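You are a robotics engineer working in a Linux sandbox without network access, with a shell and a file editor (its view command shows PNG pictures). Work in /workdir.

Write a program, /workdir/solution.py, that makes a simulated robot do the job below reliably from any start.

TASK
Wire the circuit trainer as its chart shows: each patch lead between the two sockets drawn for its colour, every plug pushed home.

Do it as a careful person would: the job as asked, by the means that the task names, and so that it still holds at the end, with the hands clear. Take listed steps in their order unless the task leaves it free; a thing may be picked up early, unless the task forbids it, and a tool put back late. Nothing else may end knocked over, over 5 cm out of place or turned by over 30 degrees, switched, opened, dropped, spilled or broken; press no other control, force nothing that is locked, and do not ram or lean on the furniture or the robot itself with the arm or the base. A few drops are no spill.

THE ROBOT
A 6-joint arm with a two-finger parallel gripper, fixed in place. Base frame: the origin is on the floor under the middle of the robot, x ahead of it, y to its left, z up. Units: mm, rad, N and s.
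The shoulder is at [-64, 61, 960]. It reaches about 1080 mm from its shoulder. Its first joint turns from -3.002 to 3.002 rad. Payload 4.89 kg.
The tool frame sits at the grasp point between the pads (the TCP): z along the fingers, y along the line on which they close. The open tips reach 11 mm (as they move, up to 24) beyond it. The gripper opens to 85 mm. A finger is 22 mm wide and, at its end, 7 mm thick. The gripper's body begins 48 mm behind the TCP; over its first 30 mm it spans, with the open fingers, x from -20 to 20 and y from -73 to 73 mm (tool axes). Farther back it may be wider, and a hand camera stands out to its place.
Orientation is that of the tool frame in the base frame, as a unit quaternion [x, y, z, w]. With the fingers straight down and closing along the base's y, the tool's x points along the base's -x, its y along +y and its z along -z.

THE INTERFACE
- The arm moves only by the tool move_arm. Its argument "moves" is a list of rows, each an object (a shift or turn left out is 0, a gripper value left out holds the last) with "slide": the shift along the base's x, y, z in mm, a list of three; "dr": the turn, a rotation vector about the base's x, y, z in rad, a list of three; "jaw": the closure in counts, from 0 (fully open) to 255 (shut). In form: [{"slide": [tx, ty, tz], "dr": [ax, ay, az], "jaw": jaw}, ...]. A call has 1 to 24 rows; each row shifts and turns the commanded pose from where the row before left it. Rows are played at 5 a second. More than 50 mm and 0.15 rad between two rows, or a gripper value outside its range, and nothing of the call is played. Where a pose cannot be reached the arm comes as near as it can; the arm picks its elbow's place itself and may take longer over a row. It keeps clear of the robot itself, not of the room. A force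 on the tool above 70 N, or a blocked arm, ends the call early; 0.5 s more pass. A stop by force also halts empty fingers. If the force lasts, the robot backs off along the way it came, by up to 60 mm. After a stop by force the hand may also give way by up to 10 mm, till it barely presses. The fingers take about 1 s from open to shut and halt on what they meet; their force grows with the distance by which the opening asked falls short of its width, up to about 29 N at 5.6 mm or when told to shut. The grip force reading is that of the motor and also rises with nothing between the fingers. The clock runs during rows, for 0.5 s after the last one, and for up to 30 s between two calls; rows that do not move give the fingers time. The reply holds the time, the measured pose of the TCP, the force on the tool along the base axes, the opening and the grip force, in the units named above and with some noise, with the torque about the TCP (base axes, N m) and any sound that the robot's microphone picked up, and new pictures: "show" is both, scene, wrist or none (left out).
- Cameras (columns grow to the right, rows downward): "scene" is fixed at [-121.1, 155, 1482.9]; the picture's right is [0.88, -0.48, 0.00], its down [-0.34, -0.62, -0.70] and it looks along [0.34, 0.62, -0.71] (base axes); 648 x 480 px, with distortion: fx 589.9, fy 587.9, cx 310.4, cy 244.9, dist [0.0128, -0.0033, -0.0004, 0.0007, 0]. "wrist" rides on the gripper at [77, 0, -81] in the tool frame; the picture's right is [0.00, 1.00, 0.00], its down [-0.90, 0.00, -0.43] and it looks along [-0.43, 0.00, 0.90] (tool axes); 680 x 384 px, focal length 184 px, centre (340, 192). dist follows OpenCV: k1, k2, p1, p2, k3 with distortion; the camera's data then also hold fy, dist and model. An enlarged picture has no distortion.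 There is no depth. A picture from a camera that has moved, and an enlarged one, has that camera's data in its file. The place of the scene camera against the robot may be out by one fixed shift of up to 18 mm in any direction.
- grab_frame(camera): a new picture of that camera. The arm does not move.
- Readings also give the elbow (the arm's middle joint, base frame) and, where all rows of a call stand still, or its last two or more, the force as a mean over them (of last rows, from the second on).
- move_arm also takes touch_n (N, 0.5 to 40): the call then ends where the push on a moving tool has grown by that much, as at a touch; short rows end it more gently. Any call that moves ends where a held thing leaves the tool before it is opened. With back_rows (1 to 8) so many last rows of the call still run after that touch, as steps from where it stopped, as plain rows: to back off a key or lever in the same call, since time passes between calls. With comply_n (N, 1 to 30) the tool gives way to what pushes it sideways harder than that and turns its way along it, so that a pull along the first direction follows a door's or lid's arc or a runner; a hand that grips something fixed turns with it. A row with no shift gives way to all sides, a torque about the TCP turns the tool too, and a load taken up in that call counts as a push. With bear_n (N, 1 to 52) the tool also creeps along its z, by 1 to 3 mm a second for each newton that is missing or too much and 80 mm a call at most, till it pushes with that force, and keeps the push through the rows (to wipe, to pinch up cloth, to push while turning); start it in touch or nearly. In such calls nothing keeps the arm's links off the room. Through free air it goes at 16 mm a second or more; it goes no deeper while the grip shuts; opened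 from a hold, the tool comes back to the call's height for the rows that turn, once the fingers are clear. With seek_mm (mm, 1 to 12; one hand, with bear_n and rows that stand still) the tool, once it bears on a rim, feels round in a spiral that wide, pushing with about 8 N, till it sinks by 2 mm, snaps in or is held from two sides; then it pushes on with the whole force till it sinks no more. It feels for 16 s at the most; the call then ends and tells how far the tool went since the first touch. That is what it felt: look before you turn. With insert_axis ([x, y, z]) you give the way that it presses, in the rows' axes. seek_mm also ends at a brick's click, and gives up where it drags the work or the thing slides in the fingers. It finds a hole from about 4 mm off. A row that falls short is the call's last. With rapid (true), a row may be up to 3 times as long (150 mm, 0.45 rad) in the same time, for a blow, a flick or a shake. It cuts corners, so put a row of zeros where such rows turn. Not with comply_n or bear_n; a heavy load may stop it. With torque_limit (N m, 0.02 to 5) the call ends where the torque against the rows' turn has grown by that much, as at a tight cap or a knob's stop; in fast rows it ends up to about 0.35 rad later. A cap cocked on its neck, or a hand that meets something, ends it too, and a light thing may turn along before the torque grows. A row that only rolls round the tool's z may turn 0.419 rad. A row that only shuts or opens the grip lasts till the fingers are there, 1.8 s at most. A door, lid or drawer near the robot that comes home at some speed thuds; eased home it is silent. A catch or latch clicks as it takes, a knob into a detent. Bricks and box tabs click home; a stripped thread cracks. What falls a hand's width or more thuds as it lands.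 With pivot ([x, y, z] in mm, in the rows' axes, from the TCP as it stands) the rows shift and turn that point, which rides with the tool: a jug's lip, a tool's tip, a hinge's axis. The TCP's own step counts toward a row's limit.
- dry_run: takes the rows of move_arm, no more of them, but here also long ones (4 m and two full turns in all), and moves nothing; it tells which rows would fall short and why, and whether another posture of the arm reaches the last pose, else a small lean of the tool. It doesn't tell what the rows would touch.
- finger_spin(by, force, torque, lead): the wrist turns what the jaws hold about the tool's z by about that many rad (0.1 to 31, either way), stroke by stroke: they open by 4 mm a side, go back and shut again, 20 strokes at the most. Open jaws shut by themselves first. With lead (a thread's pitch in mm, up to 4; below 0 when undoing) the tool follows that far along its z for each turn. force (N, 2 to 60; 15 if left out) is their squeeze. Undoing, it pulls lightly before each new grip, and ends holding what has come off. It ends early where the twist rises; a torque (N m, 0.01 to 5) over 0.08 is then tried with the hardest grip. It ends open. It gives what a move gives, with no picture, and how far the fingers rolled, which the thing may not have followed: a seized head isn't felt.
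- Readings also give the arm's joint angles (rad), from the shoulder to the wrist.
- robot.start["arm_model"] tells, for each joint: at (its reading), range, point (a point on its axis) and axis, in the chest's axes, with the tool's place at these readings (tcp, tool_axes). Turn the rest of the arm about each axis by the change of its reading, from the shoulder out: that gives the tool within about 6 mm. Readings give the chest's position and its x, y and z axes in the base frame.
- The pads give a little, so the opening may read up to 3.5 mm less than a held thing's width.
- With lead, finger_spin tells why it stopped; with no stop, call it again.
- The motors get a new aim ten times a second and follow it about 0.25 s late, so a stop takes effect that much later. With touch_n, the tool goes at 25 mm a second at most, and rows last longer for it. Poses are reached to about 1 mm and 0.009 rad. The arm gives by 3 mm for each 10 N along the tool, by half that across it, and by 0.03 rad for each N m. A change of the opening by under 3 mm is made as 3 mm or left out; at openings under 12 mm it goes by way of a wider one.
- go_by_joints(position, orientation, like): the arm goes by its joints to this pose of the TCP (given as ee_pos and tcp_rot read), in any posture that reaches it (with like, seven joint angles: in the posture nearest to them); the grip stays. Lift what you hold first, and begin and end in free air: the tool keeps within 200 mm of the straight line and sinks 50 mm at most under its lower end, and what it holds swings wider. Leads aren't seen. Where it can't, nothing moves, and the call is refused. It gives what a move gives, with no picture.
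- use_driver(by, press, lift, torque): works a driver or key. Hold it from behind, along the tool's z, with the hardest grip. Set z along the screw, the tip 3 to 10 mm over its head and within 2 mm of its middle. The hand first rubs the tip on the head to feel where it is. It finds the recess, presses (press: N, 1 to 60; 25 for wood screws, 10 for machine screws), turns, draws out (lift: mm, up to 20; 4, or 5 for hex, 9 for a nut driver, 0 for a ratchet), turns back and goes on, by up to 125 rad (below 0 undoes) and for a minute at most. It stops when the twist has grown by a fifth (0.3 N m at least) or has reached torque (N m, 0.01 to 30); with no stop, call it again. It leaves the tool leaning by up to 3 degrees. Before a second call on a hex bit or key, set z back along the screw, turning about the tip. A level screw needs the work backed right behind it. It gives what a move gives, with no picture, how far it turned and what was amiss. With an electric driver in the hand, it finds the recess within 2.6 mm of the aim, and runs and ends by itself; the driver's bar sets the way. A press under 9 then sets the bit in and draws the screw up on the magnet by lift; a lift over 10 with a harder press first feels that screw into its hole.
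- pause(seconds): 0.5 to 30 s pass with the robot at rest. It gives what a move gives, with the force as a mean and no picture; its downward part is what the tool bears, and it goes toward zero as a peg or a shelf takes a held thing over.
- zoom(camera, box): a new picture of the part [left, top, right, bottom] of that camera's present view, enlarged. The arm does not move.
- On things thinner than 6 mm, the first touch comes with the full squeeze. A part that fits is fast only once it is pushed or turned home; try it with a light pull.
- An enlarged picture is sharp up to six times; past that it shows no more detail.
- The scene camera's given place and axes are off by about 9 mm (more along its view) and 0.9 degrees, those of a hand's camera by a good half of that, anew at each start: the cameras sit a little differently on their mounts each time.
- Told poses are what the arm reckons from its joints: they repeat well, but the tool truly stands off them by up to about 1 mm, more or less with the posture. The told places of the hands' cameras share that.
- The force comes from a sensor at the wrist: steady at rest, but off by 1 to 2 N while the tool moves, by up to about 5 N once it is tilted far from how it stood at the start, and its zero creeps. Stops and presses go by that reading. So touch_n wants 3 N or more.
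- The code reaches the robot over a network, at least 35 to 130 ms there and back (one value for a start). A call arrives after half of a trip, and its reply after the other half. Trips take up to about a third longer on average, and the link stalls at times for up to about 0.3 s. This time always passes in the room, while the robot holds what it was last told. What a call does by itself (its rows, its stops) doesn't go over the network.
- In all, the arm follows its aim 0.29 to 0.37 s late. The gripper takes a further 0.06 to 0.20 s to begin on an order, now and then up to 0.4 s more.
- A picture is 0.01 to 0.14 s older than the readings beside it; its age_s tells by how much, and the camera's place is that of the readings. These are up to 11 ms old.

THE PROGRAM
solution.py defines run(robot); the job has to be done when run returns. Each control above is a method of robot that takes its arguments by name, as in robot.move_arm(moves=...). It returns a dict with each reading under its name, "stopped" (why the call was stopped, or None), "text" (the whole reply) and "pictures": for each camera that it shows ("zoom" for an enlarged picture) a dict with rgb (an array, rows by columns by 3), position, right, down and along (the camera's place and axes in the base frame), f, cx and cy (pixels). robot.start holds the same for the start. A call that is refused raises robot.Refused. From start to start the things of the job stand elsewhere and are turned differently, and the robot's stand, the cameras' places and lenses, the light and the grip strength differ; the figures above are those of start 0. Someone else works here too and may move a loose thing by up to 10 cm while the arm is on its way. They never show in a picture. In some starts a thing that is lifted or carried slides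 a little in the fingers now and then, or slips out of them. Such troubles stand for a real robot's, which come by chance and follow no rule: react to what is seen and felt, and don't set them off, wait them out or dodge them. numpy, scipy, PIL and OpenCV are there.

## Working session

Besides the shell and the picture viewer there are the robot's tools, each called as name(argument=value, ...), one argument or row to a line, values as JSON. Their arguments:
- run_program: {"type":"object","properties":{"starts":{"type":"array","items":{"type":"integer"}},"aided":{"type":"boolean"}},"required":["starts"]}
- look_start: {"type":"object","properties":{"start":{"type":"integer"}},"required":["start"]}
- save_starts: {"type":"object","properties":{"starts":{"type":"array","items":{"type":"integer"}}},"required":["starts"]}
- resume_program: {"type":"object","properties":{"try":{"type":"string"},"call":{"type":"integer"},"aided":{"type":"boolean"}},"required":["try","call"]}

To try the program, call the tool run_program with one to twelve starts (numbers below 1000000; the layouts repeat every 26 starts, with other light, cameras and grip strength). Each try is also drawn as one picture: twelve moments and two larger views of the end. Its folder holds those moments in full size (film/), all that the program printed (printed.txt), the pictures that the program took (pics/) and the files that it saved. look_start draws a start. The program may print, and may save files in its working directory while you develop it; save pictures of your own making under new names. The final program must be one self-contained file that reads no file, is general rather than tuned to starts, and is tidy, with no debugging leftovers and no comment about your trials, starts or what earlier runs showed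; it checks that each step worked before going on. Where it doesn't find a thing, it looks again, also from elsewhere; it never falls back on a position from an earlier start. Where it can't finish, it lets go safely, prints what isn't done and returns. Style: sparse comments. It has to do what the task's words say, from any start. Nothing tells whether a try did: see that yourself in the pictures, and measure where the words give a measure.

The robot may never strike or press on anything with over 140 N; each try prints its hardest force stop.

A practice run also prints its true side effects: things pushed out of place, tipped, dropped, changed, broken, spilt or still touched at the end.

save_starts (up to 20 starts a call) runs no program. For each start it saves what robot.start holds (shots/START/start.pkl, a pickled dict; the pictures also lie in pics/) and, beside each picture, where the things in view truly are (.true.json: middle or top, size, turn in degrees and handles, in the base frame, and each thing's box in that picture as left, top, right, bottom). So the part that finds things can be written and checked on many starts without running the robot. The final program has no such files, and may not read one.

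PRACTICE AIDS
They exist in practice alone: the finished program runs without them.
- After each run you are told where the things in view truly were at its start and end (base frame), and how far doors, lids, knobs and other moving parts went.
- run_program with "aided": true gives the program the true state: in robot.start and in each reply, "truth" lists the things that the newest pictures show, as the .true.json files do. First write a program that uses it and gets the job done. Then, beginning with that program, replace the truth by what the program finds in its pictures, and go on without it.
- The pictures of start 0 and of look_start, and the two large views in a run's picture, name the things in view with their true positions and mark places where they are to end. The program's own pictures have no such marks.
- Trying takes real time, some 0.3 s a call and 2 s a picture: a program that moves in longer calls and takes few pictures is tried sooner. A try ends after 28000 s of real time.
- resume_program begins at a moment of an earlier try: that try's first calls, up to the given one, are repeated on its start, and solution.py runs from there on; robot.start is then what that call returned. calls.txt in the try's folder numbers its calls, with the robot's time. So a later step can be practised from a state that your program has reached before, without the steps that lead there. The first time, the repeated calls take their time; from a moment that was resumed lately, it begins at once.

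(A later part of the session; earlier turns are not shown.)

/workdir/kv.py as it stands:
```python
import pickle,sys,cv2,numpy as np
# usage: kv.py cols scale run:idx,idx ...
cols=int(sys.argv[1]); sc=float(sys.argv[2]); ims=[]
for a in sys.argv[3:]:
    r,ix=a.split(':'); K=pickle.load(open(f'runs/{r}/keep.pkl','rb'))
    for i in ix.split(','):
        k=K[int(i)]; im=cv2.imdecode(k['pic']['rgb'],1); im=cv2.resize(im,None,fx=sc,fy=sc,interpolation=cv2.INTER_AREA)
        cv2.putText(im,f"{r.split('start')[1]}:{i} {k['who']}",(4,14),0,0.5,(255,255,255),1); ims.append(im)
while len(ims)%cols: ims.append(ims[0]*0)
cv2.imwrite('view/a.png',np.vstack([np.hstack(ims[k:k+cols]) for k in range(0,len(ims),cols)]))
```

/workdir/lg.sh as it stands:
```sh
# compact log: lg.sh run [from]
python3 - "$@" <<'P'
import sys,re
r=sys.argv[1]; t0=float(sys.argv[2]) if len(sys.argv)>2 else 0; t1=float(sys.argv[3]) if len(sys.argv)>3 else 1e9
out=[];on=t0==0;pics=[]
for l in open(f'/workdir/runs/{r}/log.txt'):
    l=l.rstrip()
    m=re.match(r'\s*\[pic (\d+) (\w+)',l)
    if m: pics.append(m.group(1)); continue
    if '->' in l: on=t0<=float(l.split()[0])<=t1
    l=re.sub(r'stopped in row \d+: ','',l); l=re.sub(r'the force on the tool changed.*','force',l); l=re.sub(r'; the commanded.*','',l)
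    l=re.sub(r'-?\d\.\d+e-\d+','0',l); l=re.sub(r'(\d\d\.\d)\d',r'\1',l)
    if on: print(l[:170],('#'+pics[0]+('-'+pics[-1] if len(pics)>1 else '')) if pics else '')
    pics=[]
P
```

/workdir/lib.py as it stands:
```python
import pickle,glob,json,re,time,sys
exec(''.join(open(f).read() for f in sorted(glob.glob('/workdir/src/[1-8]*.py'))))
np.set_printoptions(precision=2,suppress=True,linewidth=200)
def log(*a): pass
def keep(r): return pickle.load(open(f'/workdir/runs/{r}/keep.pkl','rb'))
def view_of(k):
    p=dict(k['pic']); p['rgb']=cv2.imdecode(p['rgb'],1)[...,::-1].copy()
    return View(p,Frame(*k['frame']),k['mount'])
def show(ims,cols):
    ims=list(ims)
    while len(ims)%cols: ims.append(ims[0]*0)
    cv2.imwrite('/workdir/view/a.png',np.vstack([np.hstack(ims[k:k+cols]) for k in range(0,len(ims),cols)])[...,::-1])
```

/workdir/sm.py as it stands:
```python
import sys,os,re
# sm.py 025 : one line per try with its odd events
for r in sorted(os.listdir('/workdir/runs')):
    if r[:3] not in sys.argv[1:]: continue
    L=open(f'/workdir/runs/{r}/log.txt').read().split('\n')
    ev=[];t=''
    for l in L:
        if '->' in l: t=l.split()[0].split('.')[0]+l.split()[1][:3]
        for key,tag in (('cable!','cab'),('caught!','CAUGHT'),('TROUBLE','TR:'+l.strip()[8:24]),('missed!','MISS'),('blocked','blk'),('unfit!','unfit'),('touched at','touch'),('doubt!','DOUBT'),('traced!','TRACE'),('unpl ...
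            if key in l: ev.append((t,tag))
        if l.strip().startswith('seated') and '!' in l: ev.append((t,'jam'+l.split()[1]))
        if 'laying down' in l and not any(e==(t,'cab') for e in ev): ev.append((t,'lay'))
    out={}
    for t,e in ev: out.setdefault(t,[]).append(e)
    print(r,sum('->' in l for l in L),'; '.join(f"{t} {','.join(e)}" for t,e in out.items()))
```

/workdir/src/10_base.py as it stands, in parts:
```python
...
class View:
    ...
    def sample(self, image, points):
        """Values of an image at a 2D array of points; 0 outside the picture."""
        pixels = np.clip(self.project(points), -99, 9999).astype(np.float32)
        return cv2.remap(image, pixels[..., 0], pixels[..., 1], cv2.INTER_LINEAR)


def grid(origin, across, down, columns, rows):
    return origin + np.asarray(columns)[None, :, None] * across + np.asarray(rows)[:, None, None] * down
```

run_program(
  starts=[51,53,56,57,60,61,67,69,72,74,75,77],
)

```text
start 51: the program ran to its end; ended at 993 s after 578 calls; force stops 0; side effects: none; picture: runs/025_start51/film.png
truly, at the start (base frame, mm): red patch lead middle [749.0, 327.0, 743.0]; red patch plug middle [750.0, 436.0, 746.0], turned -10.0 degrees; red patch plug middle [787.0, 425.0, 745.0], turned -10.0 degrees; orange patch lead middle [512.0, 330.0, 742.0]; orange patch plug middle [504.0, 436.0, 745.0], turned -6.0 degrees; orange patch plug middle [542.0, 432.0, 745.0], turned -6.0 degrees; yellow patch lead middle [572.0, 406.0, 742.0]; yellow patch plug middle [576.0, 512.0, 745.0], turned -12.0 degrees; yellow patch plug middle [613.0, 504.0, 745.0], turned -12.0 degrees; green patch lead middle [310.0, 361.0, 742.0]; green patch plug middle [325.0, 466.0, 745.0], turned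 -18.0 degrees; green patch plug middle [361.0, 454.0, 745.0], turned -18.0 degrees; blue patch lead middle [854.0, 336.0, 742.0]; blue patch plug middle [857.0, 441.0, 745.0], turned -12.0 degrees; blue patch plug middle [894.0, 434.0, 745.0], turned -12.0 degrees; purple patch lead middle [743.0, 414.0, 742.0]
truly, at the end (base frame, mm): red patch lead middle [457.0, 458.0, 760.0]; red patch plug middle [384.0, 554.0, 780.0], turned 0.0 degrees; red patch plug middle [524.0, 554.0, 780.0], turned 0.0 degrees; orange patch lead middle [606.0, 461.0, 766.0]; orange patch plug middle [664.0, 554.0, 780.0], turned 0.0 degrees; orange patch plug middle [556.0, 554.0, 780.0], turned 2.0 degrees; yellow patch lead middle [755.0, 456.0, 767.0]; yellow patch plug middle [804.0, 554.0, 780.0], turned 0.0 degrees; yellow patch plug middle [696.0, 554.0, 780.0], turned -180.0 degrees; green patch lead middle [779.0, 464.0, 763.0]; green patch plug middle [836.0, 554.0, 780.0], turned 0.0 degrees; green patch plug middle [734.0, 554.0, 780.0], turned -1.0 degrees; blue patch lead middle [683.0, 467.0, 766.0]; blue patch plug middle [766.0, 554.0, 780.0], turned 96.0 degrees; blue patch plug middle [594.0, 554.0, 780.0], turned 0.0 degrees; purple patch lead middle [541.0, 462.0, 760.0]
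All leads are wired as the chart shows, and every plug is home.

start 53: the program ran to its end; ended at 899 s after 537 calls; force stops 0; side effects: none; picture: runs/025_start53/film.png
truly, at the start (base frame, mm): red patch lead middle [293.0, 738.0, 742.0]; red patch plug middle [204.0, 795.0, 745.0], turned 47.0 degrees; red patch plug middle [230.0, 823.0, 745.0], turned 47.0 degrees; orange patch lead middle [85.0, 591.0, 742.0]; orange patch plug middle [4.0, 659.0, 745.0], turned 40.0 degrees; orange patch plug middle [33.0, 683.0, 745.0], turned 40.0 degrees; yellow patch lead middle [190.0, 614.0, 742.0]; yellow patch plug middle [92.0, 654.0, 745.0], turned 57.0 degrees; yellow patch plug middle [112.0, 686.0, 745.0], turned 57.0 degrees; green patch lead middle [-89.0, 403.0, 742.0]; green patch plug middle [-125.0, 503.0, 745.0], turned 10.0 degrees; green patch plug middle [-88.0, 509.0, 745.0], turned 10.0 degrees; blue patch lead middle [346.0, 819.0, 742.0]; blue patch plug middle [247.0, 856.0, 745.0], turned 60.0 degrees; blue patch plug middle [266.0, 888.0, 745.0], turned 60.0 degrees; purple patch lead middle [185.0, 704.0, 742.0]
truly, at the end (base frame, mm): red patch lead middle [-4.0, 572.0, 762.0]; red patch plug middle [-121.0, 593.0, 780.0], turned 45.0 degrees; red patch plug middle [-22.0, 692.0, 780.0], turned 45.0 degrees; orange patch lead middle [109.0, 683.0, 759.0]; orange patch plug middle [1.0, 715.0, 780.0], turned 45.0 degrees; orange patch plug middle [77.0, 791.0, 780.0], turned 45.0 degrees; yellow patch lead middle [208.0, 788.0, 770.0]; yellow patch plug middle [176.0, 890.0, 780.0], turned 72.0 degrees; yellow patch plug middle [100.0, 814.0, 780.0], turned 45.0 degrees; green patch lead middle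 [213.0, 798.0, 758.0]; green patch plug middle [199.0, 912.0, 780.0], turned 45.0 degrees; green patch plug middle [127.0, 840.0, 780.0], turned -108.0 degrees; blue patch lead middle [154.0, 743.0, 771.0]; blue patch plug middle [150.0, 863.0, 780.0], turned 169.0 degrees; blue patch plug middle [28.0, 741.0, 780.0], turned 45.0 degrees; purple patch lead middle [56.0, 638.0, 764.0]
All leads are wired as the chart shows, and every plug is home.

start 56: the program ran to its end; ended at 975 s after 563 calls; force stops 0; side effects: none; picture: runs/025_start56/film.png
truly, at the start (base frame, mm): red patch lead middle [334.0, 774.0, 742.0]; red patch plug middle [235.0, 812.0, 745.0], turned 58.0 degrees; red patch plug middle [254.0, 845.0, 745.0], turned 58.0 degrees; orange patch lead middle [130.0, 546.0, 742.0]; orange patch plug middle [80.0, 639.0, 745.0], turned 18.0 degrees; orange patch plug middle [116.0, 651.0, 745.0], turned 19.0 degrees; yellow patch lead middle [205.0, 567.0, 742.0]; yellow patch plug middle [165.0, 665.0, 745.0], turned 12.0 degrees; yellow patch plug middle [202.0, 673.0, 745.0], turned 12.0 degrees; green patch lead middle [50.0, 483.0, 742.0]; green patch plug middle [-32.0, 550.0, 745.0], turned 41.0 degrees; green patch plug middle [-3.0, 575.0, 745.0], turned 41.0 degrees; blue patch lead middle [488.0, 799.0, 742.0]; blue patch plug middle [382.0, 805.0, 745.0], turned 77.0 degrees; blue patch plug middle [391.0, 842.0, 745.0], turned 77.0 degrees; purple patch lead middle [239.0, 691.0, 742.0]
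truly, at the end (base frame, mm): red patch lead middle [62.0, 569.0, 762.0]; red patch plug middle [-50.0, 593.0, 780.0], turned 45.0 degrees; red patch plug middle [49.0, 692.0, 780.0], turned 45.0 degrees; orange patch lead middle [173.0, 678.0, 765.0]; orange patch plug middle [148.0, 791.0, 780.0], turned -135.0 degrees; orange patch plug middle [72.0, 715.0, 780.0], turned -135.0 degrees; yellow patch lead middle [276.0, 780.0, 759.0]; yellow patch plug middle [171.0, 813.0, 780.0], turned 45.0 degrees; yellow patch plug middle [247.0, 890.0, 780.0], turned 45.0 degrees; green patch lead middle [297.0, 801.0, 765.0]; green patch plug middle [270.0, 913.0, 780.0], turned 45.0 degrees; green patch plug middle [197.0, 840.0, 780.0], turned -135.0 degrees; blue patch lead middle [224.0, 743.0, 769.0]; blue patch plug middle [220.0, 863.0, 780.0], turned -134.0 degrees; blue patch plug middle [99.0, 741.0, 780.0], turned 45.0 degrees; purple patch lead middle [128.0, 642.0, 758.0]
All leads are wired as the chart shows, and every plug is home.

start 57: the program ran to its end; ended at 949 s after 539 calls; force stops 0; side effects: none; picture: runs/025_start57/film.png
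truly, at the start (base frame, mm): red patch lead middle [740.0, 278.0, 742.0]; red patch plug middle [702.0, 378.0, 745.0], turned 10.0 degrees; red patch plug middle [740.0, 385.0, 745.0], turned 10.0 degrees; orange patch lead middle [485.0, 348.0, 742.0]; orange patch plug middle [463.0, 452.0, 745.0], turned 2.0 degrees; orange patch plug middle [501.0, 453.0, 745.0], turned 2.0 degrees; yellow patch lead middle [568.0, 336.0, 742.0]; yellow patch plug middle [532.0, 435.0, 745.0], turned 10.0 degrees; yellow patch plug middle [569.0, 442.0, 745.0], turned 10.0 degrees; green patch lead middle [334.0, 267.0, 742.0]; green patch plug middle [299.0, 367.0, 745.0], turned 9.0 degrees; green patch plug middle [337.0, 373.0, 745.0], turned 9.0 degrees; blue patch lead middle [865.0, 303.0, 742.0]; blue patch plug middle [809.0, 392.0, 745.0], turned 22.0 degrees; blue patch plug middle [844.0, 407.0, 745.0], turned 22.0 degrees; purple patch lead middle [674.0, 351.0, 742.0]
truly, at the end (base frame, mm): red patch lead middle [408.0, 412.0, 767.0]; red patch plug middle [474.0, 504.0, 780.0], turned 8.0 degrees; red patch plug middle [334.0, 504.0, 780.0], turned 0.0 degrees; orange patch lead middle [559.0, 406.0, 759.0]; orange patch plug middle [506.0, 504.0, 780.0], turned 0.0 degrees; orange patch plug middle [614.0, 504.0, 780.0], turned 0.0 degrees; yellow patch lead middle [701.0, 405.0, 762.0]; yellow patch plug middle [646.0, 504.0, 780.0], turned -16.0 degrees; yellow patch plug middle [754.0, 504.0, 780.0], turned 0.0 degrees; green patch lead middle [738.0, 407.0, 767.0]; green patch plug middle [786.0, 504.0, 780.0], turned 0.0 degrees; green patch plug middle [684.0, 504.0, 780.0], turned 179.0 degrees; blue patch lead middle [633.0, 416.0, 766.0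]; blue patch plug middle [716.0, 504.0, 780.0], turned 167.0 degrees; blue patch plug middle [544.0, 504.0, 780.0], turned 0.0 degrees; purple patch lead middle [492.0, 411.0, 763.0]
All leads are wired as the chart shows, and every plug is home.

start 60: the program ran to its end; ended at 912 s after 535 calls; force stops 0; side effects: none; picture: runs/025_start60/film.png
truly, at the start (base frame, mm): red patch lead middle [405.0, 736.0, 743.0]; red patch plug middle [318.0, 796.0, 745.0], turned 44.0 degrees; red patch plug middle [345.0, 825.0, 746.0], turned 45.0 degrees; orange patch lead middle [235.0, 571.0, 742.0]; orange patch plug middle [162.0, 647.0, 745.0], turned 33.0 degrees; orange patch plug middle [194.0, 668.0, 745.0], turned 33.0 degrees; yellow patch lead middle [242.0, 675.0, 742.0]; yellow patch plug middle [149.0, 726.0, 745.0], turned 51.0 degrees; yellow patch plug middle [173.0, 756.0, 745.0], turned 51.0 degrees; green patch lead middle [148.0, 471.0, 742.0]; green patch plug middle [54.0, 520.0, 745.0], turned 52.0 degrees; green patch plug middle [77.0, 550.0, 746.0], turned 52.0 degrees; blue patch lead middle [388.0, 832.0, 742.0]; blue patch plug middle [344.0, 928.0, 745.0], turned 14.0 degrees; blue patch plug middle [381.0, 938.0, 745.0], turned 14.0 degrees; purple patch lead middle [340.0, 698.0, 742.0]
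truly, at the end (base frame, mm): red patch lead middle [103.0, 609.0, 760.0]; red patch plug middle [-15.0, 628.0, 780.0], turned 45.0 degrees; red patch plug middle [84.0, 727.0, 780.0], turned 45.0 degrees; orange patch lead middle [208.0, 719.0, 767.0]; orange patch plug middle [183.0, 826.0, 780.0], turned 45.0 degrees; orange patch plug middle [107.0, 750.0, 780.0], turned -127.0 degrees; yellow patch lead middle [319.0, 822.0, 764.0]; yellow patch plug middle [282.0, 925.0, 780.0], turned -135.0 degrees; yellow patch plug middle [206.0, 849.0, 780.0], turned -135.0 degrees; green patch lead middle [330.0, 843.0, 765.0]; green patch plug middle [305.0, 948.0, 780.0], turned 45.0 degrees; green patch plug middle [233.0, 876.0, 780.0], turned -107.0 degrees; blue patch lead middle [257.0, 779.0, 767.0]; blue patch plug middle [255.0, 898.0, 780.0], turned -106.0 degrees; blue patch plug middle [134.0, 777.0, 780.0], turned 45.0 degrees; purple patch lead middle [162.0, 674.0, 760.0]
All leads are wired as the chart shows, and every plug is home.

start 61: the program ran to its end; ended at 1023 s after 577 calls; force stops 0; side effects: none; picture: runs/025_start61/film.png
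truly, at the start (base frame, mm): red patch lead middle [774.0, 357.0, 742.0]; red patch plug middle [737.0, 457.0, 745.0], turned 10.0 degrees; red patch plug middle [775.0, 463.0, 745.0], turned 10.0 degrees; orange patch lead middle [519.0, 417.0, 742.0]; orange patch plug middle [502.0, 521.0, 745.0], turned -1.0 degrees; orange patch plug middle [540.0, 521.0, 745.0], turned -1.0 degrees; yellow patch lead middle [635.0, 432.0, 742.0]; yellow patch plug middle [590.0, 528.0, 745.0], turned 15.0 degrees; yellow patch plug middle [627.0, 538.0, 745.0], turned 15.0 degrees; green patch lead middle [311.0, 402.0, 742.0]; green patch plug middle [334.0, 506.0, 745.0], turned -22.0 degrees; green patch plug middle [366.0, 491.0, 745.0], turned -25.0 degrees; blue patch lead middle [801.0, 438.0, 742.0]; blue patch plug middle [774.0, 543.0, 745.0], turned -13.0 degrees; blue patch plug middle [811.0, 534.0, 745.0], turned -13.0 degrees; purple patch lead middle [735.0, 427.0, 746.0]
truly, at the end (base frame, mm): red patch lead middle [453.0, 507.0, 762.0]; red patch plug middle [384.0, 604.0, 780.0], turned 0.0 degrees; red patch plug middle [524.0, 605.0, 780.0], turned 0.0 degrees; orange patch lead middle [612.0, 506.0, 759.0]; orange patch plug middle [556.0, 604.0, 780.0], turned 0.0 degrees; orange patch plug middle [664.0, 604.0, 780.0], turned 0.0 degrees; yellow patch lead middle [752.0, 504.0, 766.0]; yellow patch plug middle [804.0, 604.0, 780.0], turned 0.0 degrees; yellow patch plug middle [696.0, 604.0, 780.0], turned -180.0 degrees; green patch lead middle [779.0, 513.0, 764.0]; green patch plug middle [836.0, 604.0, 780.0], turned 0.0 degrees; green patch plug middle [734.0, 604.0, 780.0], turned -18.0 degrees; blue patch lead middle [679.0, 523.0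, 768.0]; blue patch plug middle [766.0, 605.0, 780.0], turned -179.0 degrees; blue patch plug middle [594.0, 604.0, 780.0], turned 0.0 degrees; purple patch lead middle [547.0, 513.0, 763.0]
All leads are wired as the chart shows, and every plug is home.

start 67: the program ran to its end; ended at 1042 s after 598 calls; force stops 0; side effects: none; picture: runs/025_start67/film.png
truly, at the start (base frame, mm): red patch lead middle [311.0, 683.0, 744.0]; red patch plug middle [261.0, 785.0, 745.0], turned 24.0 degrees; red patch plug middle [292.0, 778.0, 745.0], turned 25.0 degrees; orange patch lead middle [200.0, 531.0, 742.0]; orange patch plug middle [125.0, 606.0, 745.0], turned 35.0 degrees; orange patch plug middle [157.0, 627.0, 746.0], turned 35.0 degrees; yellow patch lead middle [188.0, 630.0, 742.0]; yellow patch plug middle [91.0, 671.0, 745.0], turned 31.0 degrees; yellow patch plug middle [124.0, 691.0, 745.0], turned 31.0 degrees; green patch lead middle [103.0, 401.0, 742.0]; green patch plug middle [29.0, 476.0, 745.0], turned 34.0 degrees; green patch plug middle [60.0, 498.0, 745.0], turned 34.0 degrees; blue patch lead middle [357.0, 768.0, 742.0]; blue patch plug middle [302.0, 855.0, 745.0], turned 23.0 degrees; blue patch plug middle [333.0, 874.0, 745.0], turned 21.0 degrees; purple patch lead middle [252.0, 669.0, 742.0]
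truly, at the end (base frame, mm): red patch lead middle [69.0, 578.0, 771.0]; red patch plug middle [49.0, 692.0, 780.0], turned 175.0 degrees; red patch plug middle [-50.0, 593.0, 780.0], turned 45.0 degrees; orange patch lead middle [171.0, 685.0, 764.0]; orange patch plug middle [148.0, 791.0, 780.0], turned 45.0 degrees; orange patch plug middle [72.0, 715.0, 780.0], turned -128.0 degrees; yellow patch lead middle [289.0, 809.0, 759.0]; yellow patch plug middle [171.0, 814.0, 780.0], turned 45.0 degrees; yellow patch plug middle [247.0, 890.0, 780.0], turned 45.0 degrees; green patch lead middle [299.0, 820.0, 767.0]; green patch plug middle [198.0, 840.0, 780.0], turned 45.0 degrees; green patch plug middle [270.0, 913.0, 780.0], turned -108.0 degrees; blue patch lead middle [223.0, 735.0, 765.0]; blue patch plug middle [98.0, 741.0, 780.0], turned 45.0 degrees; blue patch plug middle [220.0, 863.0, 780.0], turned 45.0 degrees; purple patch lead middle [126.0, 639.0, 767.0]
 TROUBLE the fingers met something
All leads are wired as the chart shows, and every plug is home.

start 69: the program ran to its end; ended at 1091 s after 624 calls; force stops 0; side effects: none; picture: runs/025_start69/film.png
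truly, at the start (base frame, mm): red patch lead middle [634.0, 341.0, 742.0]; red patch plug middle [640.0, 447.0, 745.0], turned -14.0 degrees; red patch plug middle [677.0, 438.0, 745.0], turned -14.0 degrees; orange patch lead middle [471.0, 376.0, 744.0]; orange patch plug middle [410.0, 455.0, 745.0], turned 20.0 degrees; orange patch plug middle [443.0, 484.0, 746.0], turned 23.0 degrees; yellow patch lead middle [483.0, 335.0, 747.0]; yellow patch plug middle [474.0, 445.0, 748.0], turned -5.0 degrees; yellow patch plug middle [520.0, 432.0, 747.0], turned -7.0 degrees; green patch lead middle [261.0, 360.0, 742.0]; green patch plug middle [259.0, 467.0, 745.0], turned -9.0 degrees; green patch plug middle [296.0, 461.0, 745.0], turned -9.0 degrees; blue patch lead middle [738.0, 424.0, 742.0]; blue patch plug middle [782.0, 520.0, 745.0], turned -35.0 degrees; blue patch plug middle [813.0, 498.0, 745.0], turned -35.0 degrees; purple patch lead middle [527.0, 381.0, 742.0]
truly, at the end (base frame, mm): red patch lead middle [353.0, 457.0, 761.0]; red patch plug middle [284.0, 554.0, 780.0], turned 0.0 degrees; red patch plug middle [424.0, 554.0, 780.0], turned 0.0 degrees; orange patch lead middle [511.0, 456.0, 759.0]; orange patch plug middle [456.0, 554.0, 780.0], turned 0.0 degrees; orange patch plug middle [564.0, 554.0, 780.0], turned 0.0 degrees; yellow patch lead middle [648.0, 455.0, 760.0]; yellow patch plug middle [596.0, 554.0, 780.0], turned 0.0 degrees; yellow patch plug middle [704.0, 554.0, 780.0], turned 0.0 degrees; green patch lead middle [684.0, 455.0, 759.0]; green patch plug middle [634.0, 554.0, 780.0], turned 0.0 degrees; green patch plug middle [736.0, 554.0, 780.0], turned 0.0 degrees; blue patch lead middle [583.0, 466.0, 767.0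]; blue patch plug middle [666.0, 554.0, 780.0], turned -167.0 degrees; blue patch plug middle [494.0, 554.0, 780.0], turned 0.0 degrees; purple patch lead middle [441.0, 465.0, 776.0]
All leads are wired as the chart shows, and every plug is home.

start 72: the program ran to its end; ended at 975 s after 566 calls; force stops 0; side effects: none; picture: runs/025_start72/film.png
truly, at the start (base frame, mm): red patch lead middle [342.0, 731.0, 742.0]; red patch plug middle [258.0, 796.0, 745.0], turned 42.0 degrees; red patch plug middle [286.0, 821.0, 745.0], turned 42.0 degrees; orange patch lead middle [207.0, 583.0, 744.0]; orange patch plug middle [116.0, 640.0, 746.0], turned 47.0 degrees; orange patch plug middle [143.0, 667.0, 746.0], turned 47.0 degrees; yellow patch lead middle [181.0, 672.0, 744.0]; yellow patch plug middle [94.0, 734.0, 745.0], turned 38.0 degrees; yellow patch plug middle [124.0, 758.0, 745.0], turned 38.0 degrees; green patch lead middle [5.0, 471.0, 742.0]; green patch plug middle [-63.0, 553.0, 745.0], turned 29.0 degrees; green patch plug middle [-30.0, 571.0, 745.0], turned 29.0 degrees; blue patch lead middle [387.0, 802.0, 742.0]; blue patch plug middle [308.0, 872.0, 745.0], turned 38.0 degrees; blue patch plug middle [338.0, 896.0, 745.0], turned 38.0 degrees; purple patch lead middle [227.0, 686.0, 742.0]
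truly, at the end (base frame, mm): red patch lead middle [32.0, 608.0, 763.0]; red patch plug middle [-85.0, 628.0, 780.0], turned 45.0 degrees; red patch plug middle [14.0, 727.0, 780.0], turned 45.0 degrees; orange patch lead middle [145.0, 719.0, 759.0]; orange patch plug middle [36.0, 750.0, 780.0], turned 45.0 degrees; orange patch plug middle [113.0, 826.0, 780.0], turned 45.0 degrees; yellow patch lead middle [249.0, 826.0, 757.0]; yellow patch plug middle [135.0, 849.0, 780.0], turned 45.0 degrees; yellow patch plug middle [212.0, 925.0, 780.0], turned 45.0 degrees; green patch lead middle [257.0, 835.0, 761.0]; green patch plug middle [234.0, 948.0, 780.0], turned 45.0 degrees; green patch plug middle [162.0, 876.0, 780.0], turned -135.0 degrees; blue patch lead middle [188.0, 778.0, 769.0]; blue patch plug middle [185.0, 898.0, 780.0], turned 82.0 degrees; blue patch plug middle [63.0, 777.0, 780.0], turned 45.0 degrees; purple patch lead middle [92.0, 675.0, 765.0]
All leads are wired as the chart shows, and every plug is home.

start 74: the program ran to its end; ended at 976 s after 563 calls; force stops 0; side effects: none; picture: runs/025_start74/film.png
truly, at the start (base frame, mm): red patch lead middle [431.0, 755.0, 742.0]; red patch plug middle [336.0, 803.0, 746.0], turned 53.0 degrees; red patch plug middle [359.0, 833.0, 745.0], turned 53.0 degrees; orange patch lead middle [218.0, 558.0, 742.0]; orange patch plug middle [148.0, 637.0, 745.0], turned 31.0 degrees; orange patch plug middle [180.0, 657.0, 745.0], turned 31.0 degrees; yellow patch lead middle [310.0, 701.0, 742.0]; yellow patch plug middle [204.0, 711.0, 745.0], turned 74.0 degrees; yellow patch plug middle [215.0, 747.0, 745.0], turned 74.0 degrees; green patch lead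 middle [40.0, 460.0, 742.0]; green patch plug middle [-35.0, 535.0, 745.0], turned 35.0 degrees; green patch plug middle [-4.0, 557.0, 745.0], turned 35.0 degrees; blue patch lead middle [498.0, 882.0, 742.0]; blue patch plug middle [394.0, 899.0, 745.0], turned 71.0 degrees; blue patch plug middle [406.0, 935.0, 745.0], turned 71.0 degrees; purple patch lead middle [327.0, 772.0, 744.0]
truly, at the end (base frame, mm): red patch lead middle [102.0, 614.0, 770.0]; red patch plug middle [84.0, 727.0, 780.0], turned -147.0 degrees; red patch plug middle [-15.0, 628.0, 780.0], turned 45.0 degrees; orange patch lead middle [211.0, 728.0, 768.0]; orange patch plug middle [183.0, 826.0, 780.0], turned 45.0 degrees; orange patch plug middle [107.0, 750.0, 780.0], turned 48.0 degrees; yellow patch lead middle [288.0, 820.0, 769.0]; yellow patch plug middle [282.0, 925.0, 780.0], turned 115.0 degrees; yellow patch plug middle [206.0, 849.0, 780.0], turned 45.0 degrees; green patch lead middle [333.0, 839.0, 757.0]; green patch plug middle [305.0, 948.0, 780.0], turned 45.0 degrees; green patch plug middle [233.0, 876.0, 780.0], turned 45.0 degrees; blue patch lead middle [253.0, 768.0, 760.0]; blue patch plug middle [134.0, 777.0, 780.0], turned 45.0 degrees; blue patch plug middle [255.0, 898.0, 780.0], turned 45.0 degrees; purple patch lead middle [156.0, 675.0, 767.0]
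 TROUBLE no way to take the plug
 TROUBLE no way to take the plug
All leads are wired as the chart shows, and every plug is home.

start 75: the program ran to its end; ended at 1174 s after 705 calls; force stops 1, the hardest at 82 N; side effects: none; picture: runs/025_start75/film.png
truly, at the start (base frame, mm): red patch lead middle [324.0, -530.0, 742.0]; red patch plug middle [426.0, -558.0, 745.0], turned -114.0 degrees; red patch plug middle [410.0, -592.0, 745.0], turned -114.0 degrees; orange patch lead middle [497.0, -335.0, 742.0]; orange patch plug middle [589.0, -388.0, 745.0], turned -130.0 degrees; orange patch plug middle [565.0, -417.0, 745.0], turned -130.0 degrees; yellow patch lead middle [428.0, -439.0, 743.0]; yellow patch plug middle [534.0, -448.0, 745.0], turned -110.0 degrees; yellow patch plug middle [522.0, -489.0, 745.0], turned -104.0 degrees; green patch lead middle [736.0, -191.0, 742.0]; green patch plug middle [770.0, -292.0, 745.0], turned -171.0 degrees; green patch plug middle [733.0, -297.0, 745.0], turned -171.0 degrees; blue patch lead middle [192.0, -543.0, 742.0]; blue patch plug middle [297.0, -552.0, 745.0], turned -105.0 degrees; blue patch plug middle [287.0, -589.0, 745.0], turned -105.0 degrees; purple patch lead middle [415.0, -435.0, 745.0]
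truly, at the end (base frame, mm): red patch lead middle [604.0, -332.0, 772.0]; red patch plug middle [623.0, -445.0, 780.0], turned -22.0 degrees; red patch plug middle [721.0, -346.0, 780.0], turned -135.0 degrees; orange patch lead middle [493.0, -434.0, 760.0]; orange patch plug middle [600.0, -467.0, 780.0], turned -135.0 degrees; orange patch plug middle [523.0, -543.0, 780.0], turned -135.0 degrees; yellow patch lead middle [389.0, -544.0, 779.0]; yellow patch plug middle [424.0, -642.0, 780.0], turned 45.0 degrees; yellow patch plug middle [501.0, -566.0, 780.0], turned -135.0 degrees; green patch lead middle [374.0, -560.0, 765.0]; green patch plug middle [402.0, -665.0, 780.0], turned -135.0 degrees; green patch plug middle [474.0, -593.0, 780.0], turned 52.0 degrees; blue patch lead middle [462.0, -482.0, 773.0]; blue patch plug middle [451.0, -616.0, 780.0], turned -82.0 degrees; blue patch plug middle [573.0, -494.0, 780.0], turned -135.0 degrees; purple patch lead middle [540.0, -394.0, 778.0]
 TROUBLE the fingers shut on nothing
 TROUBLE stopped in row 5: the force on the tool passed its 
 TROUBLE the plug is not where it was
 TROUBLE the fingers met something
 TROUBLE the fingers shut on nothing
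All leads are wired as the chart shows, and every plug is home.

start 77: the program ran to its end; ended at 1043 s after 602 calls; force stops 0; side effects: none; picture: runs/025_start77/film.png
truly, at the start (base frame, mm): red patch lead middle [749.0, 327.0, 743.0]; red patch plug middle [750.0, 436.0, 746.0], turned -10.0 degrees; red patch plug middle [787.0, 425.0, 745.0], turned -10.0 degrees; orange patch lead middle [512.0, 330.0, 742.0]; orange patch plug middle [504.0, 436.0, 745.0], turned -6.0 degrees; orange patch plug middle [542.0, 432.0, 745.0], turned -6.0 degrees; yellow patch lead middle [572.0, 406.0, 742.0]; yellow patch plug middle [576.0, 512.0, 745.0], turned -12.0 degrees; yellow patch plug middle [613.0, 504.0, 745.0], turned -12.0 degrees; green patch lead middle [310.0, 361.0, 742.0]; green patch plug middle [325.0, 466.0, 745.0], turned -18.0 degrees; green patch plug middle [361.0, 454.0, 745.0], turned -18.0 degrees; blue patch lead middle [854.0, 336.0, 742.0]; blue patch plug middle [857.0, 441.0, 745.0], turned -12.0 degrees; blue patch plug middle [894.0, 434.0, 745.0], turned -12.0 degrees; purple patch lead middle [743.0, 414.0, 742.0]
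truly, at the end (base frame, mm): red patch lead middle [457.0, 458.0, 760.0]; red patch plug middle [384.0, 554.0, 780.0], turned 0.0 degrees; red patch plug middle [524.0, 554.0, 780.0], turned 0.0 degrees; orange patch lead middle [596.0, 462.0, 758.0]; orange patch plug middle [664.0, 554.0, 780.0], turned 0.0 degrees; orange patch plug middle [556.0, 554.0, 780.0], turned -173.0 degrees; yellow patch lead middle [737.0, 482.0, 765.0]; yellow patch plug middle [696.0, 554.0, 780.0], turned -31.0 degrees; yellow patch plug middle [804.0, 554.0, 780.0], turned -180.0 degrees; green patch lead middle [782.0, 461.0, 765.0]; green patch plug middle [836.0, 554.0, 780.0], turned 0.0 degrees; green patch plug middle [734.0, 554.0, 780.0], turned -58.0 degrees; blue patch lead middle [684.0, 468.0, 766.0]; blue patch plug middle [766.0, 554.0, 780.0], turned 94.0 degrees; blue patch plug middle [594.0, 554.0, 780.0], turned 0.0 degrees; purple patch lead middle [541.0, 462.0, 761.0]
All leads are wired as the chart shows, and every plug is home.
```

```bash
cd /workdir && python3 sm.py 025
```

```text
025_start51 17 208ora lay,CAUGHT; 770yel cab; 813yel cab
025_start53 15 724yel cab
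025_start56 16 31bla unfit,lay,CAUGHT; 676ora cab
025_start57 15 757yel cab
025_start60 15 146bla blk; 730yel cab
025_start61 17 574blu lay; 617blu lay; 833yel cab
025_start67 18 156red touch,TR:the fingers met ; 242yel unfit,lay; 696pur cab; 857red cab
025_start69 17 31ora blk,blk,MISS,stop,jam6.25; 284red blk; 402gre jam4.75; 611blu jam4.75; 681yel cab; 719yel blk,blk,MISS,stop,jam5.25; 807yel unfit,lay,CAUGHT; 900pur cab; 1010pur blk
025_start72 16 493gre jam5.0; 638pur cab; 797red cab
025_start74 17 634blu TR:no way to take t; 649blu TR:no way to take t; 783yel cab
025_start75 23 665yel lay; 751pur cab,TR:the fingers shut; 776pur cab,CAUGHT,stop,TR:stopped in row 5,DOUBT; 877pur TR:the plug is not ; 890pur cab,touch,TR:the fingers met ; 913pur cab; 963pur TR:the fingers shut; 988pur cab; 1024pur blk
025_start77 17 210ora lay; 251ora jam5.0; 794yel cab; 836yel cab; 943yel jam5.0
```

```bash
cd /workdir && sh lg.sh 025_start75 660 1030 | cut -c1-200; grep -n "STOP" runs/025_start75/log.txt | cut -c1-300; sh lg.sh 025_start74 630 670
```

```text
665.0 yellow -> 12 [-172. -210. 5.5] -1.48 0.99 
 plug [-171.2 -207.5 6.75] -1.48 0.02 0.74 grip [-0.14 1.6 19.8] [-1.48 0. 0. ] 23 0.69 0.01 #131-133
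 there 0.99 #134
 again! 14.8 
 gripped 14.8 40.9 [ 0.03 -0.44 -0.15] [0.62 0.05 0.01] 
 laying down! 
 lay down at -166.0 -250.9 -1.12 from [-151.3 -205.9 130. ] [-13. -86. 40.5] 
 yellow None False [-6.0] #135-136
 purple 2.0 True [11.3, 11.4] 
704.8 yellow -> 12 [-162. -252. 5.5] -1.30 0.99 
 plug [-162. -250.7 6.5 ] -1.30 -0.05 0.80 grip [-2.11 7.88 21.0] [-1.31 0.3 0. ] 23 0.23 0.00 #137-139
 there 0.98 #140
 gripped 10.8 40.5 [ 0.16 -0.18 -0.64] [-0.08 0.03 0.08] 
 in hand [0.21 0.38 0.44] -0.85 1.20 #141
 in hand [0.55 0.15 0.26] -1.14 1.29 #142-143
 entered [-9.61 -0.34 -0.27] [-5.8 -1.56 -0.2 ] 
 pushed [ 0.22 -0.41 -0.27] [-19.6 2.6 3.83] 
 held gap -0.0 #144
 seated -0.25 #145
 purple 2.0 False [8.8, 9.4] #146-147
751.0 purple -> 2 [ -94. -104. 5.5] -0.95 0.77 
 plug [ -87.5 -114.5 6. ] -1.09 0.03 0.68 grip [-39.3 93.9 48.1] [-1.7 0. 0. ] 15 6.66 0.01 cable! #148-150
 there 0.49 #151
 gripped 0.4 40.8 [-0.35 -0.31 -0.01] [-0.2 -0. 0.03] 
 TROUBLE the fingers shut on nothing 
 purple 2.0 False [8.8, 9.1] #152-153
776.6 purple -> 2 [ -94. -104. 5.5] -1.04 0.83 
 plug [ -87.5 -115. 6. ] -1.14 0.0 0.67 grip [-23.7 45.5 23.9] [-1.05 0. 0. ] 15 8.59 0.06 cable! #154-156
 there 0.54 #157
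 gripped 2.9 41.1 [ 0.04 -0.18 0.19] [-0.28 0.67 0.61] 
 laying down! 
 lay down at -194.0 -24.4 -1.5 from [-117.2 -24.4 130. ] [-112. -60. 5.5] 
 caught! [-120.1 -22.4 128.4] [ 4.74 -2.9 -5. ] force 
 STOP the force on the tool passed its limit at 82 N (the readings are from after the stop) 
 TROUBLE the force on the tool passed its limit at 82 N (the readings are from after the stop) 
 doubt! 11 0 #158-159
 check 11 inf #160
 check 11 inf #161
 check 11 inf #162
 check 11 inf #163
 blue None False [-4.7] 
 purple 2.0 False [8.1, 7.5] 
824.6 blue -> 11 [-286. -20. 5.5] -2.53 0.94 
 plug [-284.5 -19.2 5.5 ] -2.48 0.0 0.83 grip [ 3.92 3.05 20.8] [-2.48 0.15 0. ] 23 0.08 0.00 #164-166
 there 0.99 #167
 gripped 10.8 40.9 [ 0.04 0.02 -0.35] [-0.08 1.26 -0.1 ] 
 in hand [1.15 0.45 0.6 ] -0.28 1.42 #168
 in hand [1.75 0.3 0.15] -1.43 1.23 #169-170
 entered [-10.3 0.26 -0.51] [-5.02 -0.64 1.5 ] 
 pushed [ 0.51 0.19 -0.21] [-21.0 0.37 2.62] 
 held gap -0.5 #171
 seated -0.5 #172
 purple 2.0 False [8.6, 8.0] #173-174
877.1 purple -> 2 [-128. 22. 5.5] -1.74 0.73 
 TROUBLE the plug is not where it was #175-177
 purple 2.0 False [8.7, 9.9] #178-179
890.0 purple -> 2 [ -92. -104. 5.5] -1.30 0.73 
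 plug [ -94.5 -101.7 9. ] -1.34 0.02 0.79 grip [-28.6 134.8 15.5 ] [-1.75 0. 0. ] 15 9.63 0.19 cable! #180-182
 there 0.78 #183
 touched at! [-0.22 -0.36 3.07] [-0.42 -0.57 1.5 ] 
 TROUBLE the fingers met something 
 purple 2.0 False [7.4, 8.8] #184-185
913.1 purple -> 2 [-120. -112. 5.5] -1.39 0.97 
 plug [-120.2 -109.7 7.5 ] -1.44 -0.08 0.87 grip [ 20.9 118.3 17.2] [-1.85 0. 0. ] 15 8.21 0.11 cable! #186-188
 there 0.66 #189
 gripped 2.0 41.2 [-0.07 -0.24 -0.03] [ 0.54 0.27 -0.39] 
 laying down! 
 lay down at -180.0 52.9 1.12 from [-70. 127.9 130. ] [-102. -116. 5.5] 
 purple 0.5 False [4.7, 2.4] #190-191
963.1 purple -> 7 [-228. -40. 5.5] 0.61 0.55 
 plug [-176. 15. 72.7] 0.67 0.0 0.57 grip [-3.88 -3.1 20.8] [0.67 0.15 0. ] 23 0.05 0.0 #192-194
 there 0.71 #195
 gripped 0.0 32.5 [-0.64 -0.4 -0.18] [-0.31 -0.46 0.55] 
 TROUBLE the fingers shut on nothing 
 purple 2.0 False [5.9, 8.8] #196-197
988.1 purple -> 7 [-154. 34. 5.5] 0.78 0.99 
 plug [-155. 33. 5.75] 0.78 0.0 0.88 grip [-29.4 -26.9 18.7] [0.69 0. 0. ] 15 2.35 0.02 cable! #198-200
 there 0.98 #201
 gripped 2.0 41.0 [-0.06 -0.04 -0.34] [-0.22 -0.41 -0.03] 
 laying down! 
 lay down at -222.0 10.7 1.12 from [-195.4 -19.2 130. ] [-124. -22. 5.5] 
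 purple 0.5 False [1.2, 7.4] #202-203
1024.4 purple -> 7 [-218. 18. 5.5] 1.39 0.98 
 plug [-219. 18.7 5.5 ] 1.40 0.0 0.85 grip [-0.8 -4.9 20.8] [1.41 0.15 0. ] 23 0.12 0.00 #204-206
 there 0.99 #207
 gripped 10.8 40.9 [-0.21 0.35 -0.82] [ 0.23 -0.36 -0.1 ] 
 land at (-196.3, 120.3) 
 in hand [0.48 0.45 0.65] -0.57 1.33 #208
 in hand [0.33 0.22 1.02] -0.57 1.12 #209-210
 blocked [-14.0 -0.16 -0.58] [ 0.35 -0.07 0.5 ] 
 entered [-9.83 -0.44 0.62] [-5.44 -0.21 1.9 ] 
 pushed [ 0.29 -0.51 0.82] [-21.4 -1.17 3.5 ] 
 held gap -0.25 #211
 seated -0.0 #212
 purple None False [-5.4] #213-214
377: STOP stopped in row 5: the force on the tool passed its limit at 82 N (the readings are from after the stop); the commanded pose is now the measured one
634.5 blue -> 6 [ -94. -292. 5.5] 0.43 0.99 
 TROUBLE no way to take the plug #120-122
 yellow 2.0 False [7.6, 8.2] #123-124
 blue 2.0 False [5.7, 4.9] 
649.5 blue -> 6 [ -94. -292. 5.5] 0.43 0.99 
 TROUBLE no way to take the plug #125-127
 yellow 2.0 False [8.2, 9.0] #128-129
 blue 2.0 False [5.6, 6.1] 
665.1 blue -> 6 [-112. -260. 5.5] 0.43 0.98 
 plug [-110. -258. 5.5] 0.43 0.0 0.80 grip [-9.1 3.18 24.1] [ 0.24 0.3 -0.15] 23 2.07 0.04 #130-132
 there 0.99 #133
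 again! 11.5 
 gripped 11.5 29.8 [ 1.09 -0. 1.62] [-0.02 0.11 0.2 ] 
 land at (-218.2, -140.7) 
 in hand [ 0.42 -0.52 1.11] -0.57 1.20 #134
 in hand [ 0.08 -0.6 1.29] -0.28 1.24 #135-136
 entered [-10.5 -0.38 -0.3 ] [-4.17 -0.21 1.3 ] 
 pushed [ 0.14 -0.32 -0. ] [-14.5 0.62 0.92] 
 held gap -0.25 #137
 seated -0.0 #138
 yellow 2.0 True [10.2, 10.6] #139-140
 blue None False [-5.1] 
```

```bash
cd /workdir && python3 kv.py 2 1.0 025_start75:153,156,157,159,185,191; awk '$2>790 && $2<812' runs/025_start75/calls.txt | tr '\n' ';'
```

```text
468 792.4 s move_arm;469 794.0 s move_arm;470 800.9 s move_arm;471 802.4 s move_arm;472 807.0 s move_arm;473 808.3 s move_arm;474 809.5 s move_arm;475 810.9 s move_arm;
```

View /workdir/view/a.png

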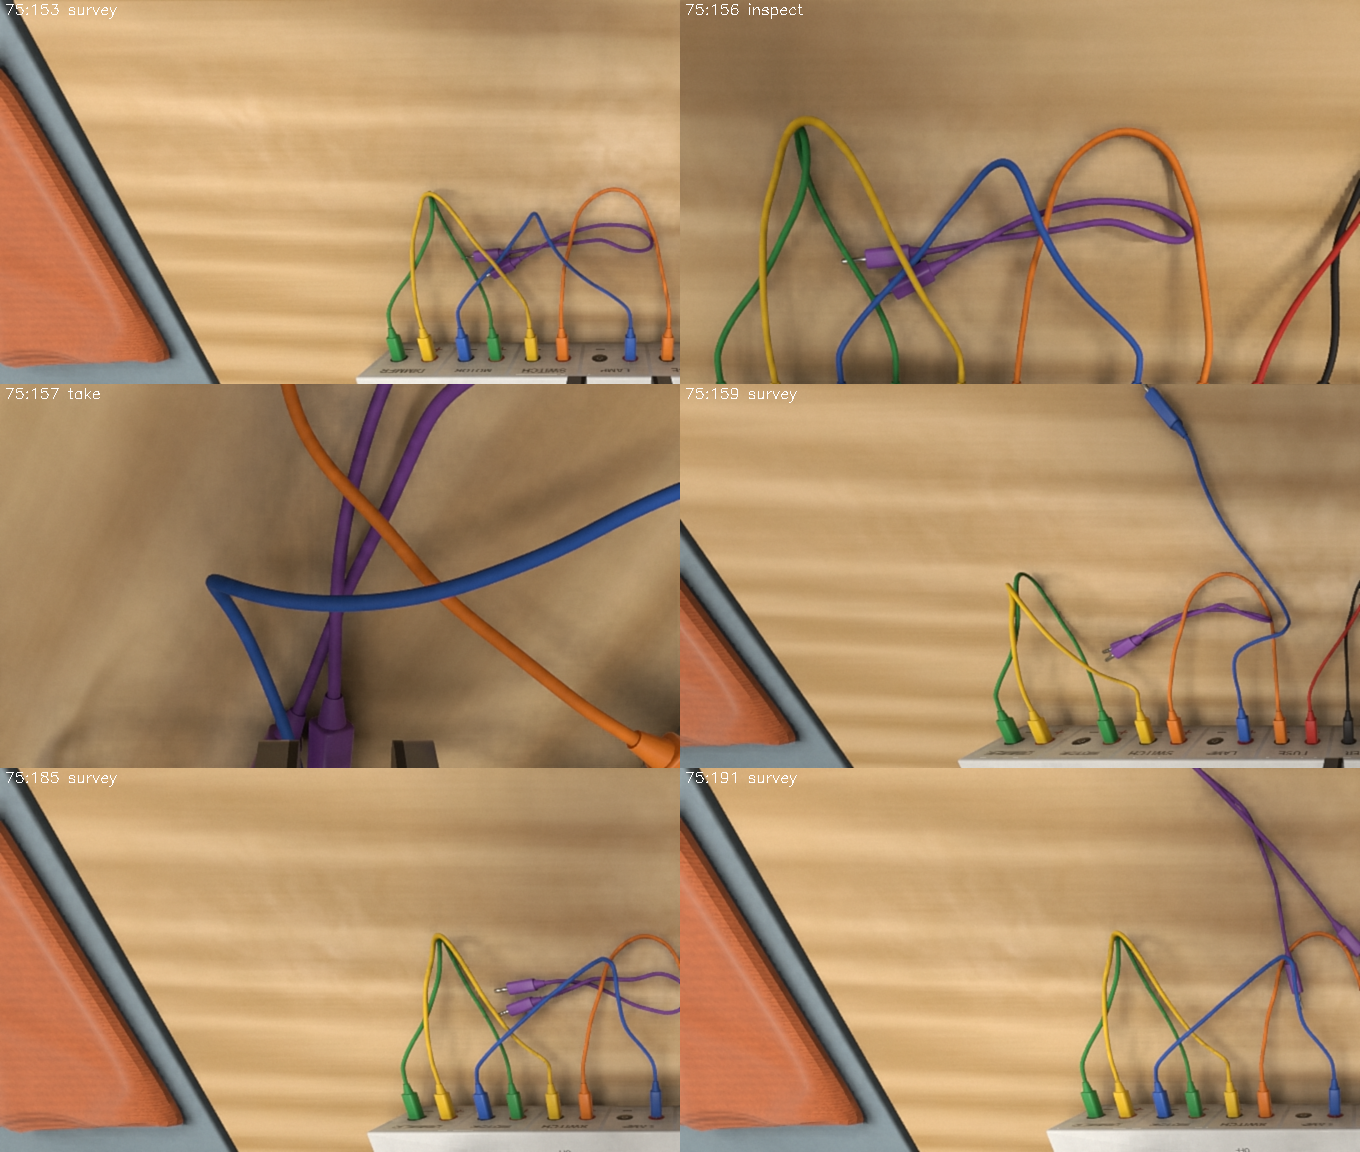

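```bash
cd /workdir && sh lg.sh 025_start75 0 660 | grep -E "\->|purple" | cut -c1-100; python3 - <<'P'
from lib import *
K=keep('025_start75')
S=[i for i,k in enumerate(K) if k['who']=='survey'][::2]
ims=[]
for i in S[0:12:2]:
    a,b=view_of(K[i]),view_of(K[i+1])
    g=grid(3*Z,-Y,-X,np.arange(-400,400,1.2),np.arange(-20,310,1.2))
    A,B=a.sample(a.rgb,g),b.sample(b.rgb,g)
    im=np.where((g[...,1:2]>0),A,B); cv2.putText(im,str(K[i]['t']),(4,14),0,0.5,(255,255,255),1); ims.append(im)
show(ims,2)
P
```

```text
 purple 4.0 True [7.5, 8.2] 
28.8 orange -> 8 [-72. 64. 5.5] 0.08 0.97 
 purple 2.0 True [6.2, 7.5] 
92.3 orange -> 5 [-184. 62. 5.5] 1.30 0.91 
 purple 2.0 True [7.2, 7.5] 
139.0 black -> 1 [-158. 164. 5.5] -0.34 0.79 
 purple 2.5 True [7.5, 10.8] 
203.1 black -> 3 [-184. 78. 5.5] -1.39 0.62 
 purple 2.0 True [7.1, 7.6] 
250.1 red -> 0 [ -58. -172. 5.5] 0.34 0.99 
 purple 2.5 True [7.4, 10.9] 
314.9 red -> 4 [-182. 128. 5.5] -1.74 0.93 
 purple 2.0 True [6.9, 7.5] 
362.7 green -> 13 [-16. 304. 5.5] -0.61 0.98 
 purple 2.5 True [7.4, 10.9] 
434.1 green -> 10 [-198. -126. 5.5] 1.74 0.93 
 purple 2.0 True [7.0, 7.4] 
483.4 blue -> 6 [-148. -258. 5.5] 0.52 0.96 
 purple 2.5 True [7.5, 10.9] 
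548.1 blue -> 11 [-192. -96. 5.5] -1.74 0.98 
 purple 4.0 True [12.1, 12.5] 
599.0 yellow -> 9 [-42. -16. 5.5] 0.52 0.96 
 purple 2.0 True [10.8, 11.6] 
```

View /workdir/view/a.png

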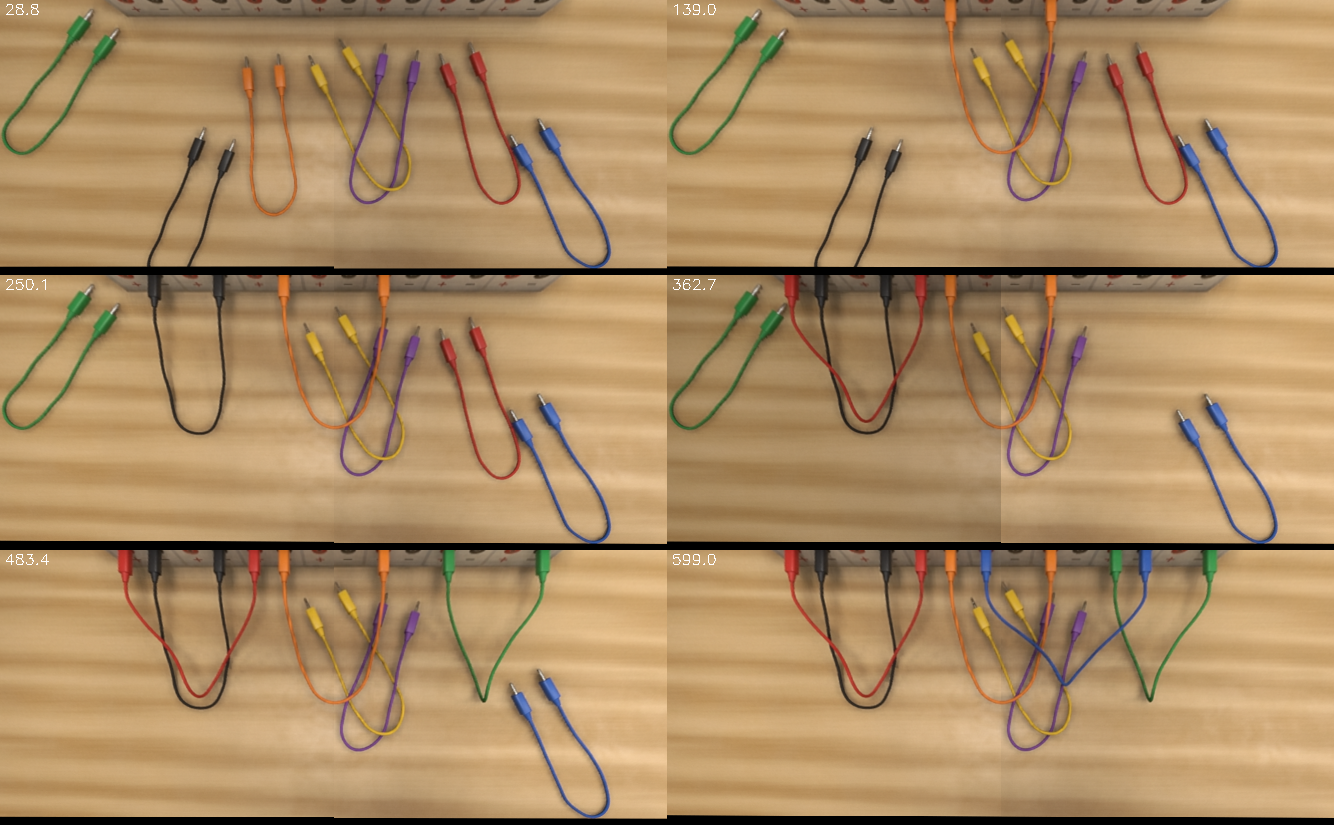

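save_starts(
  starts=[75],
)

```text
shots/75: start.pkl, pics/000_scene.true.json, pics/000_wrist.true.json
```

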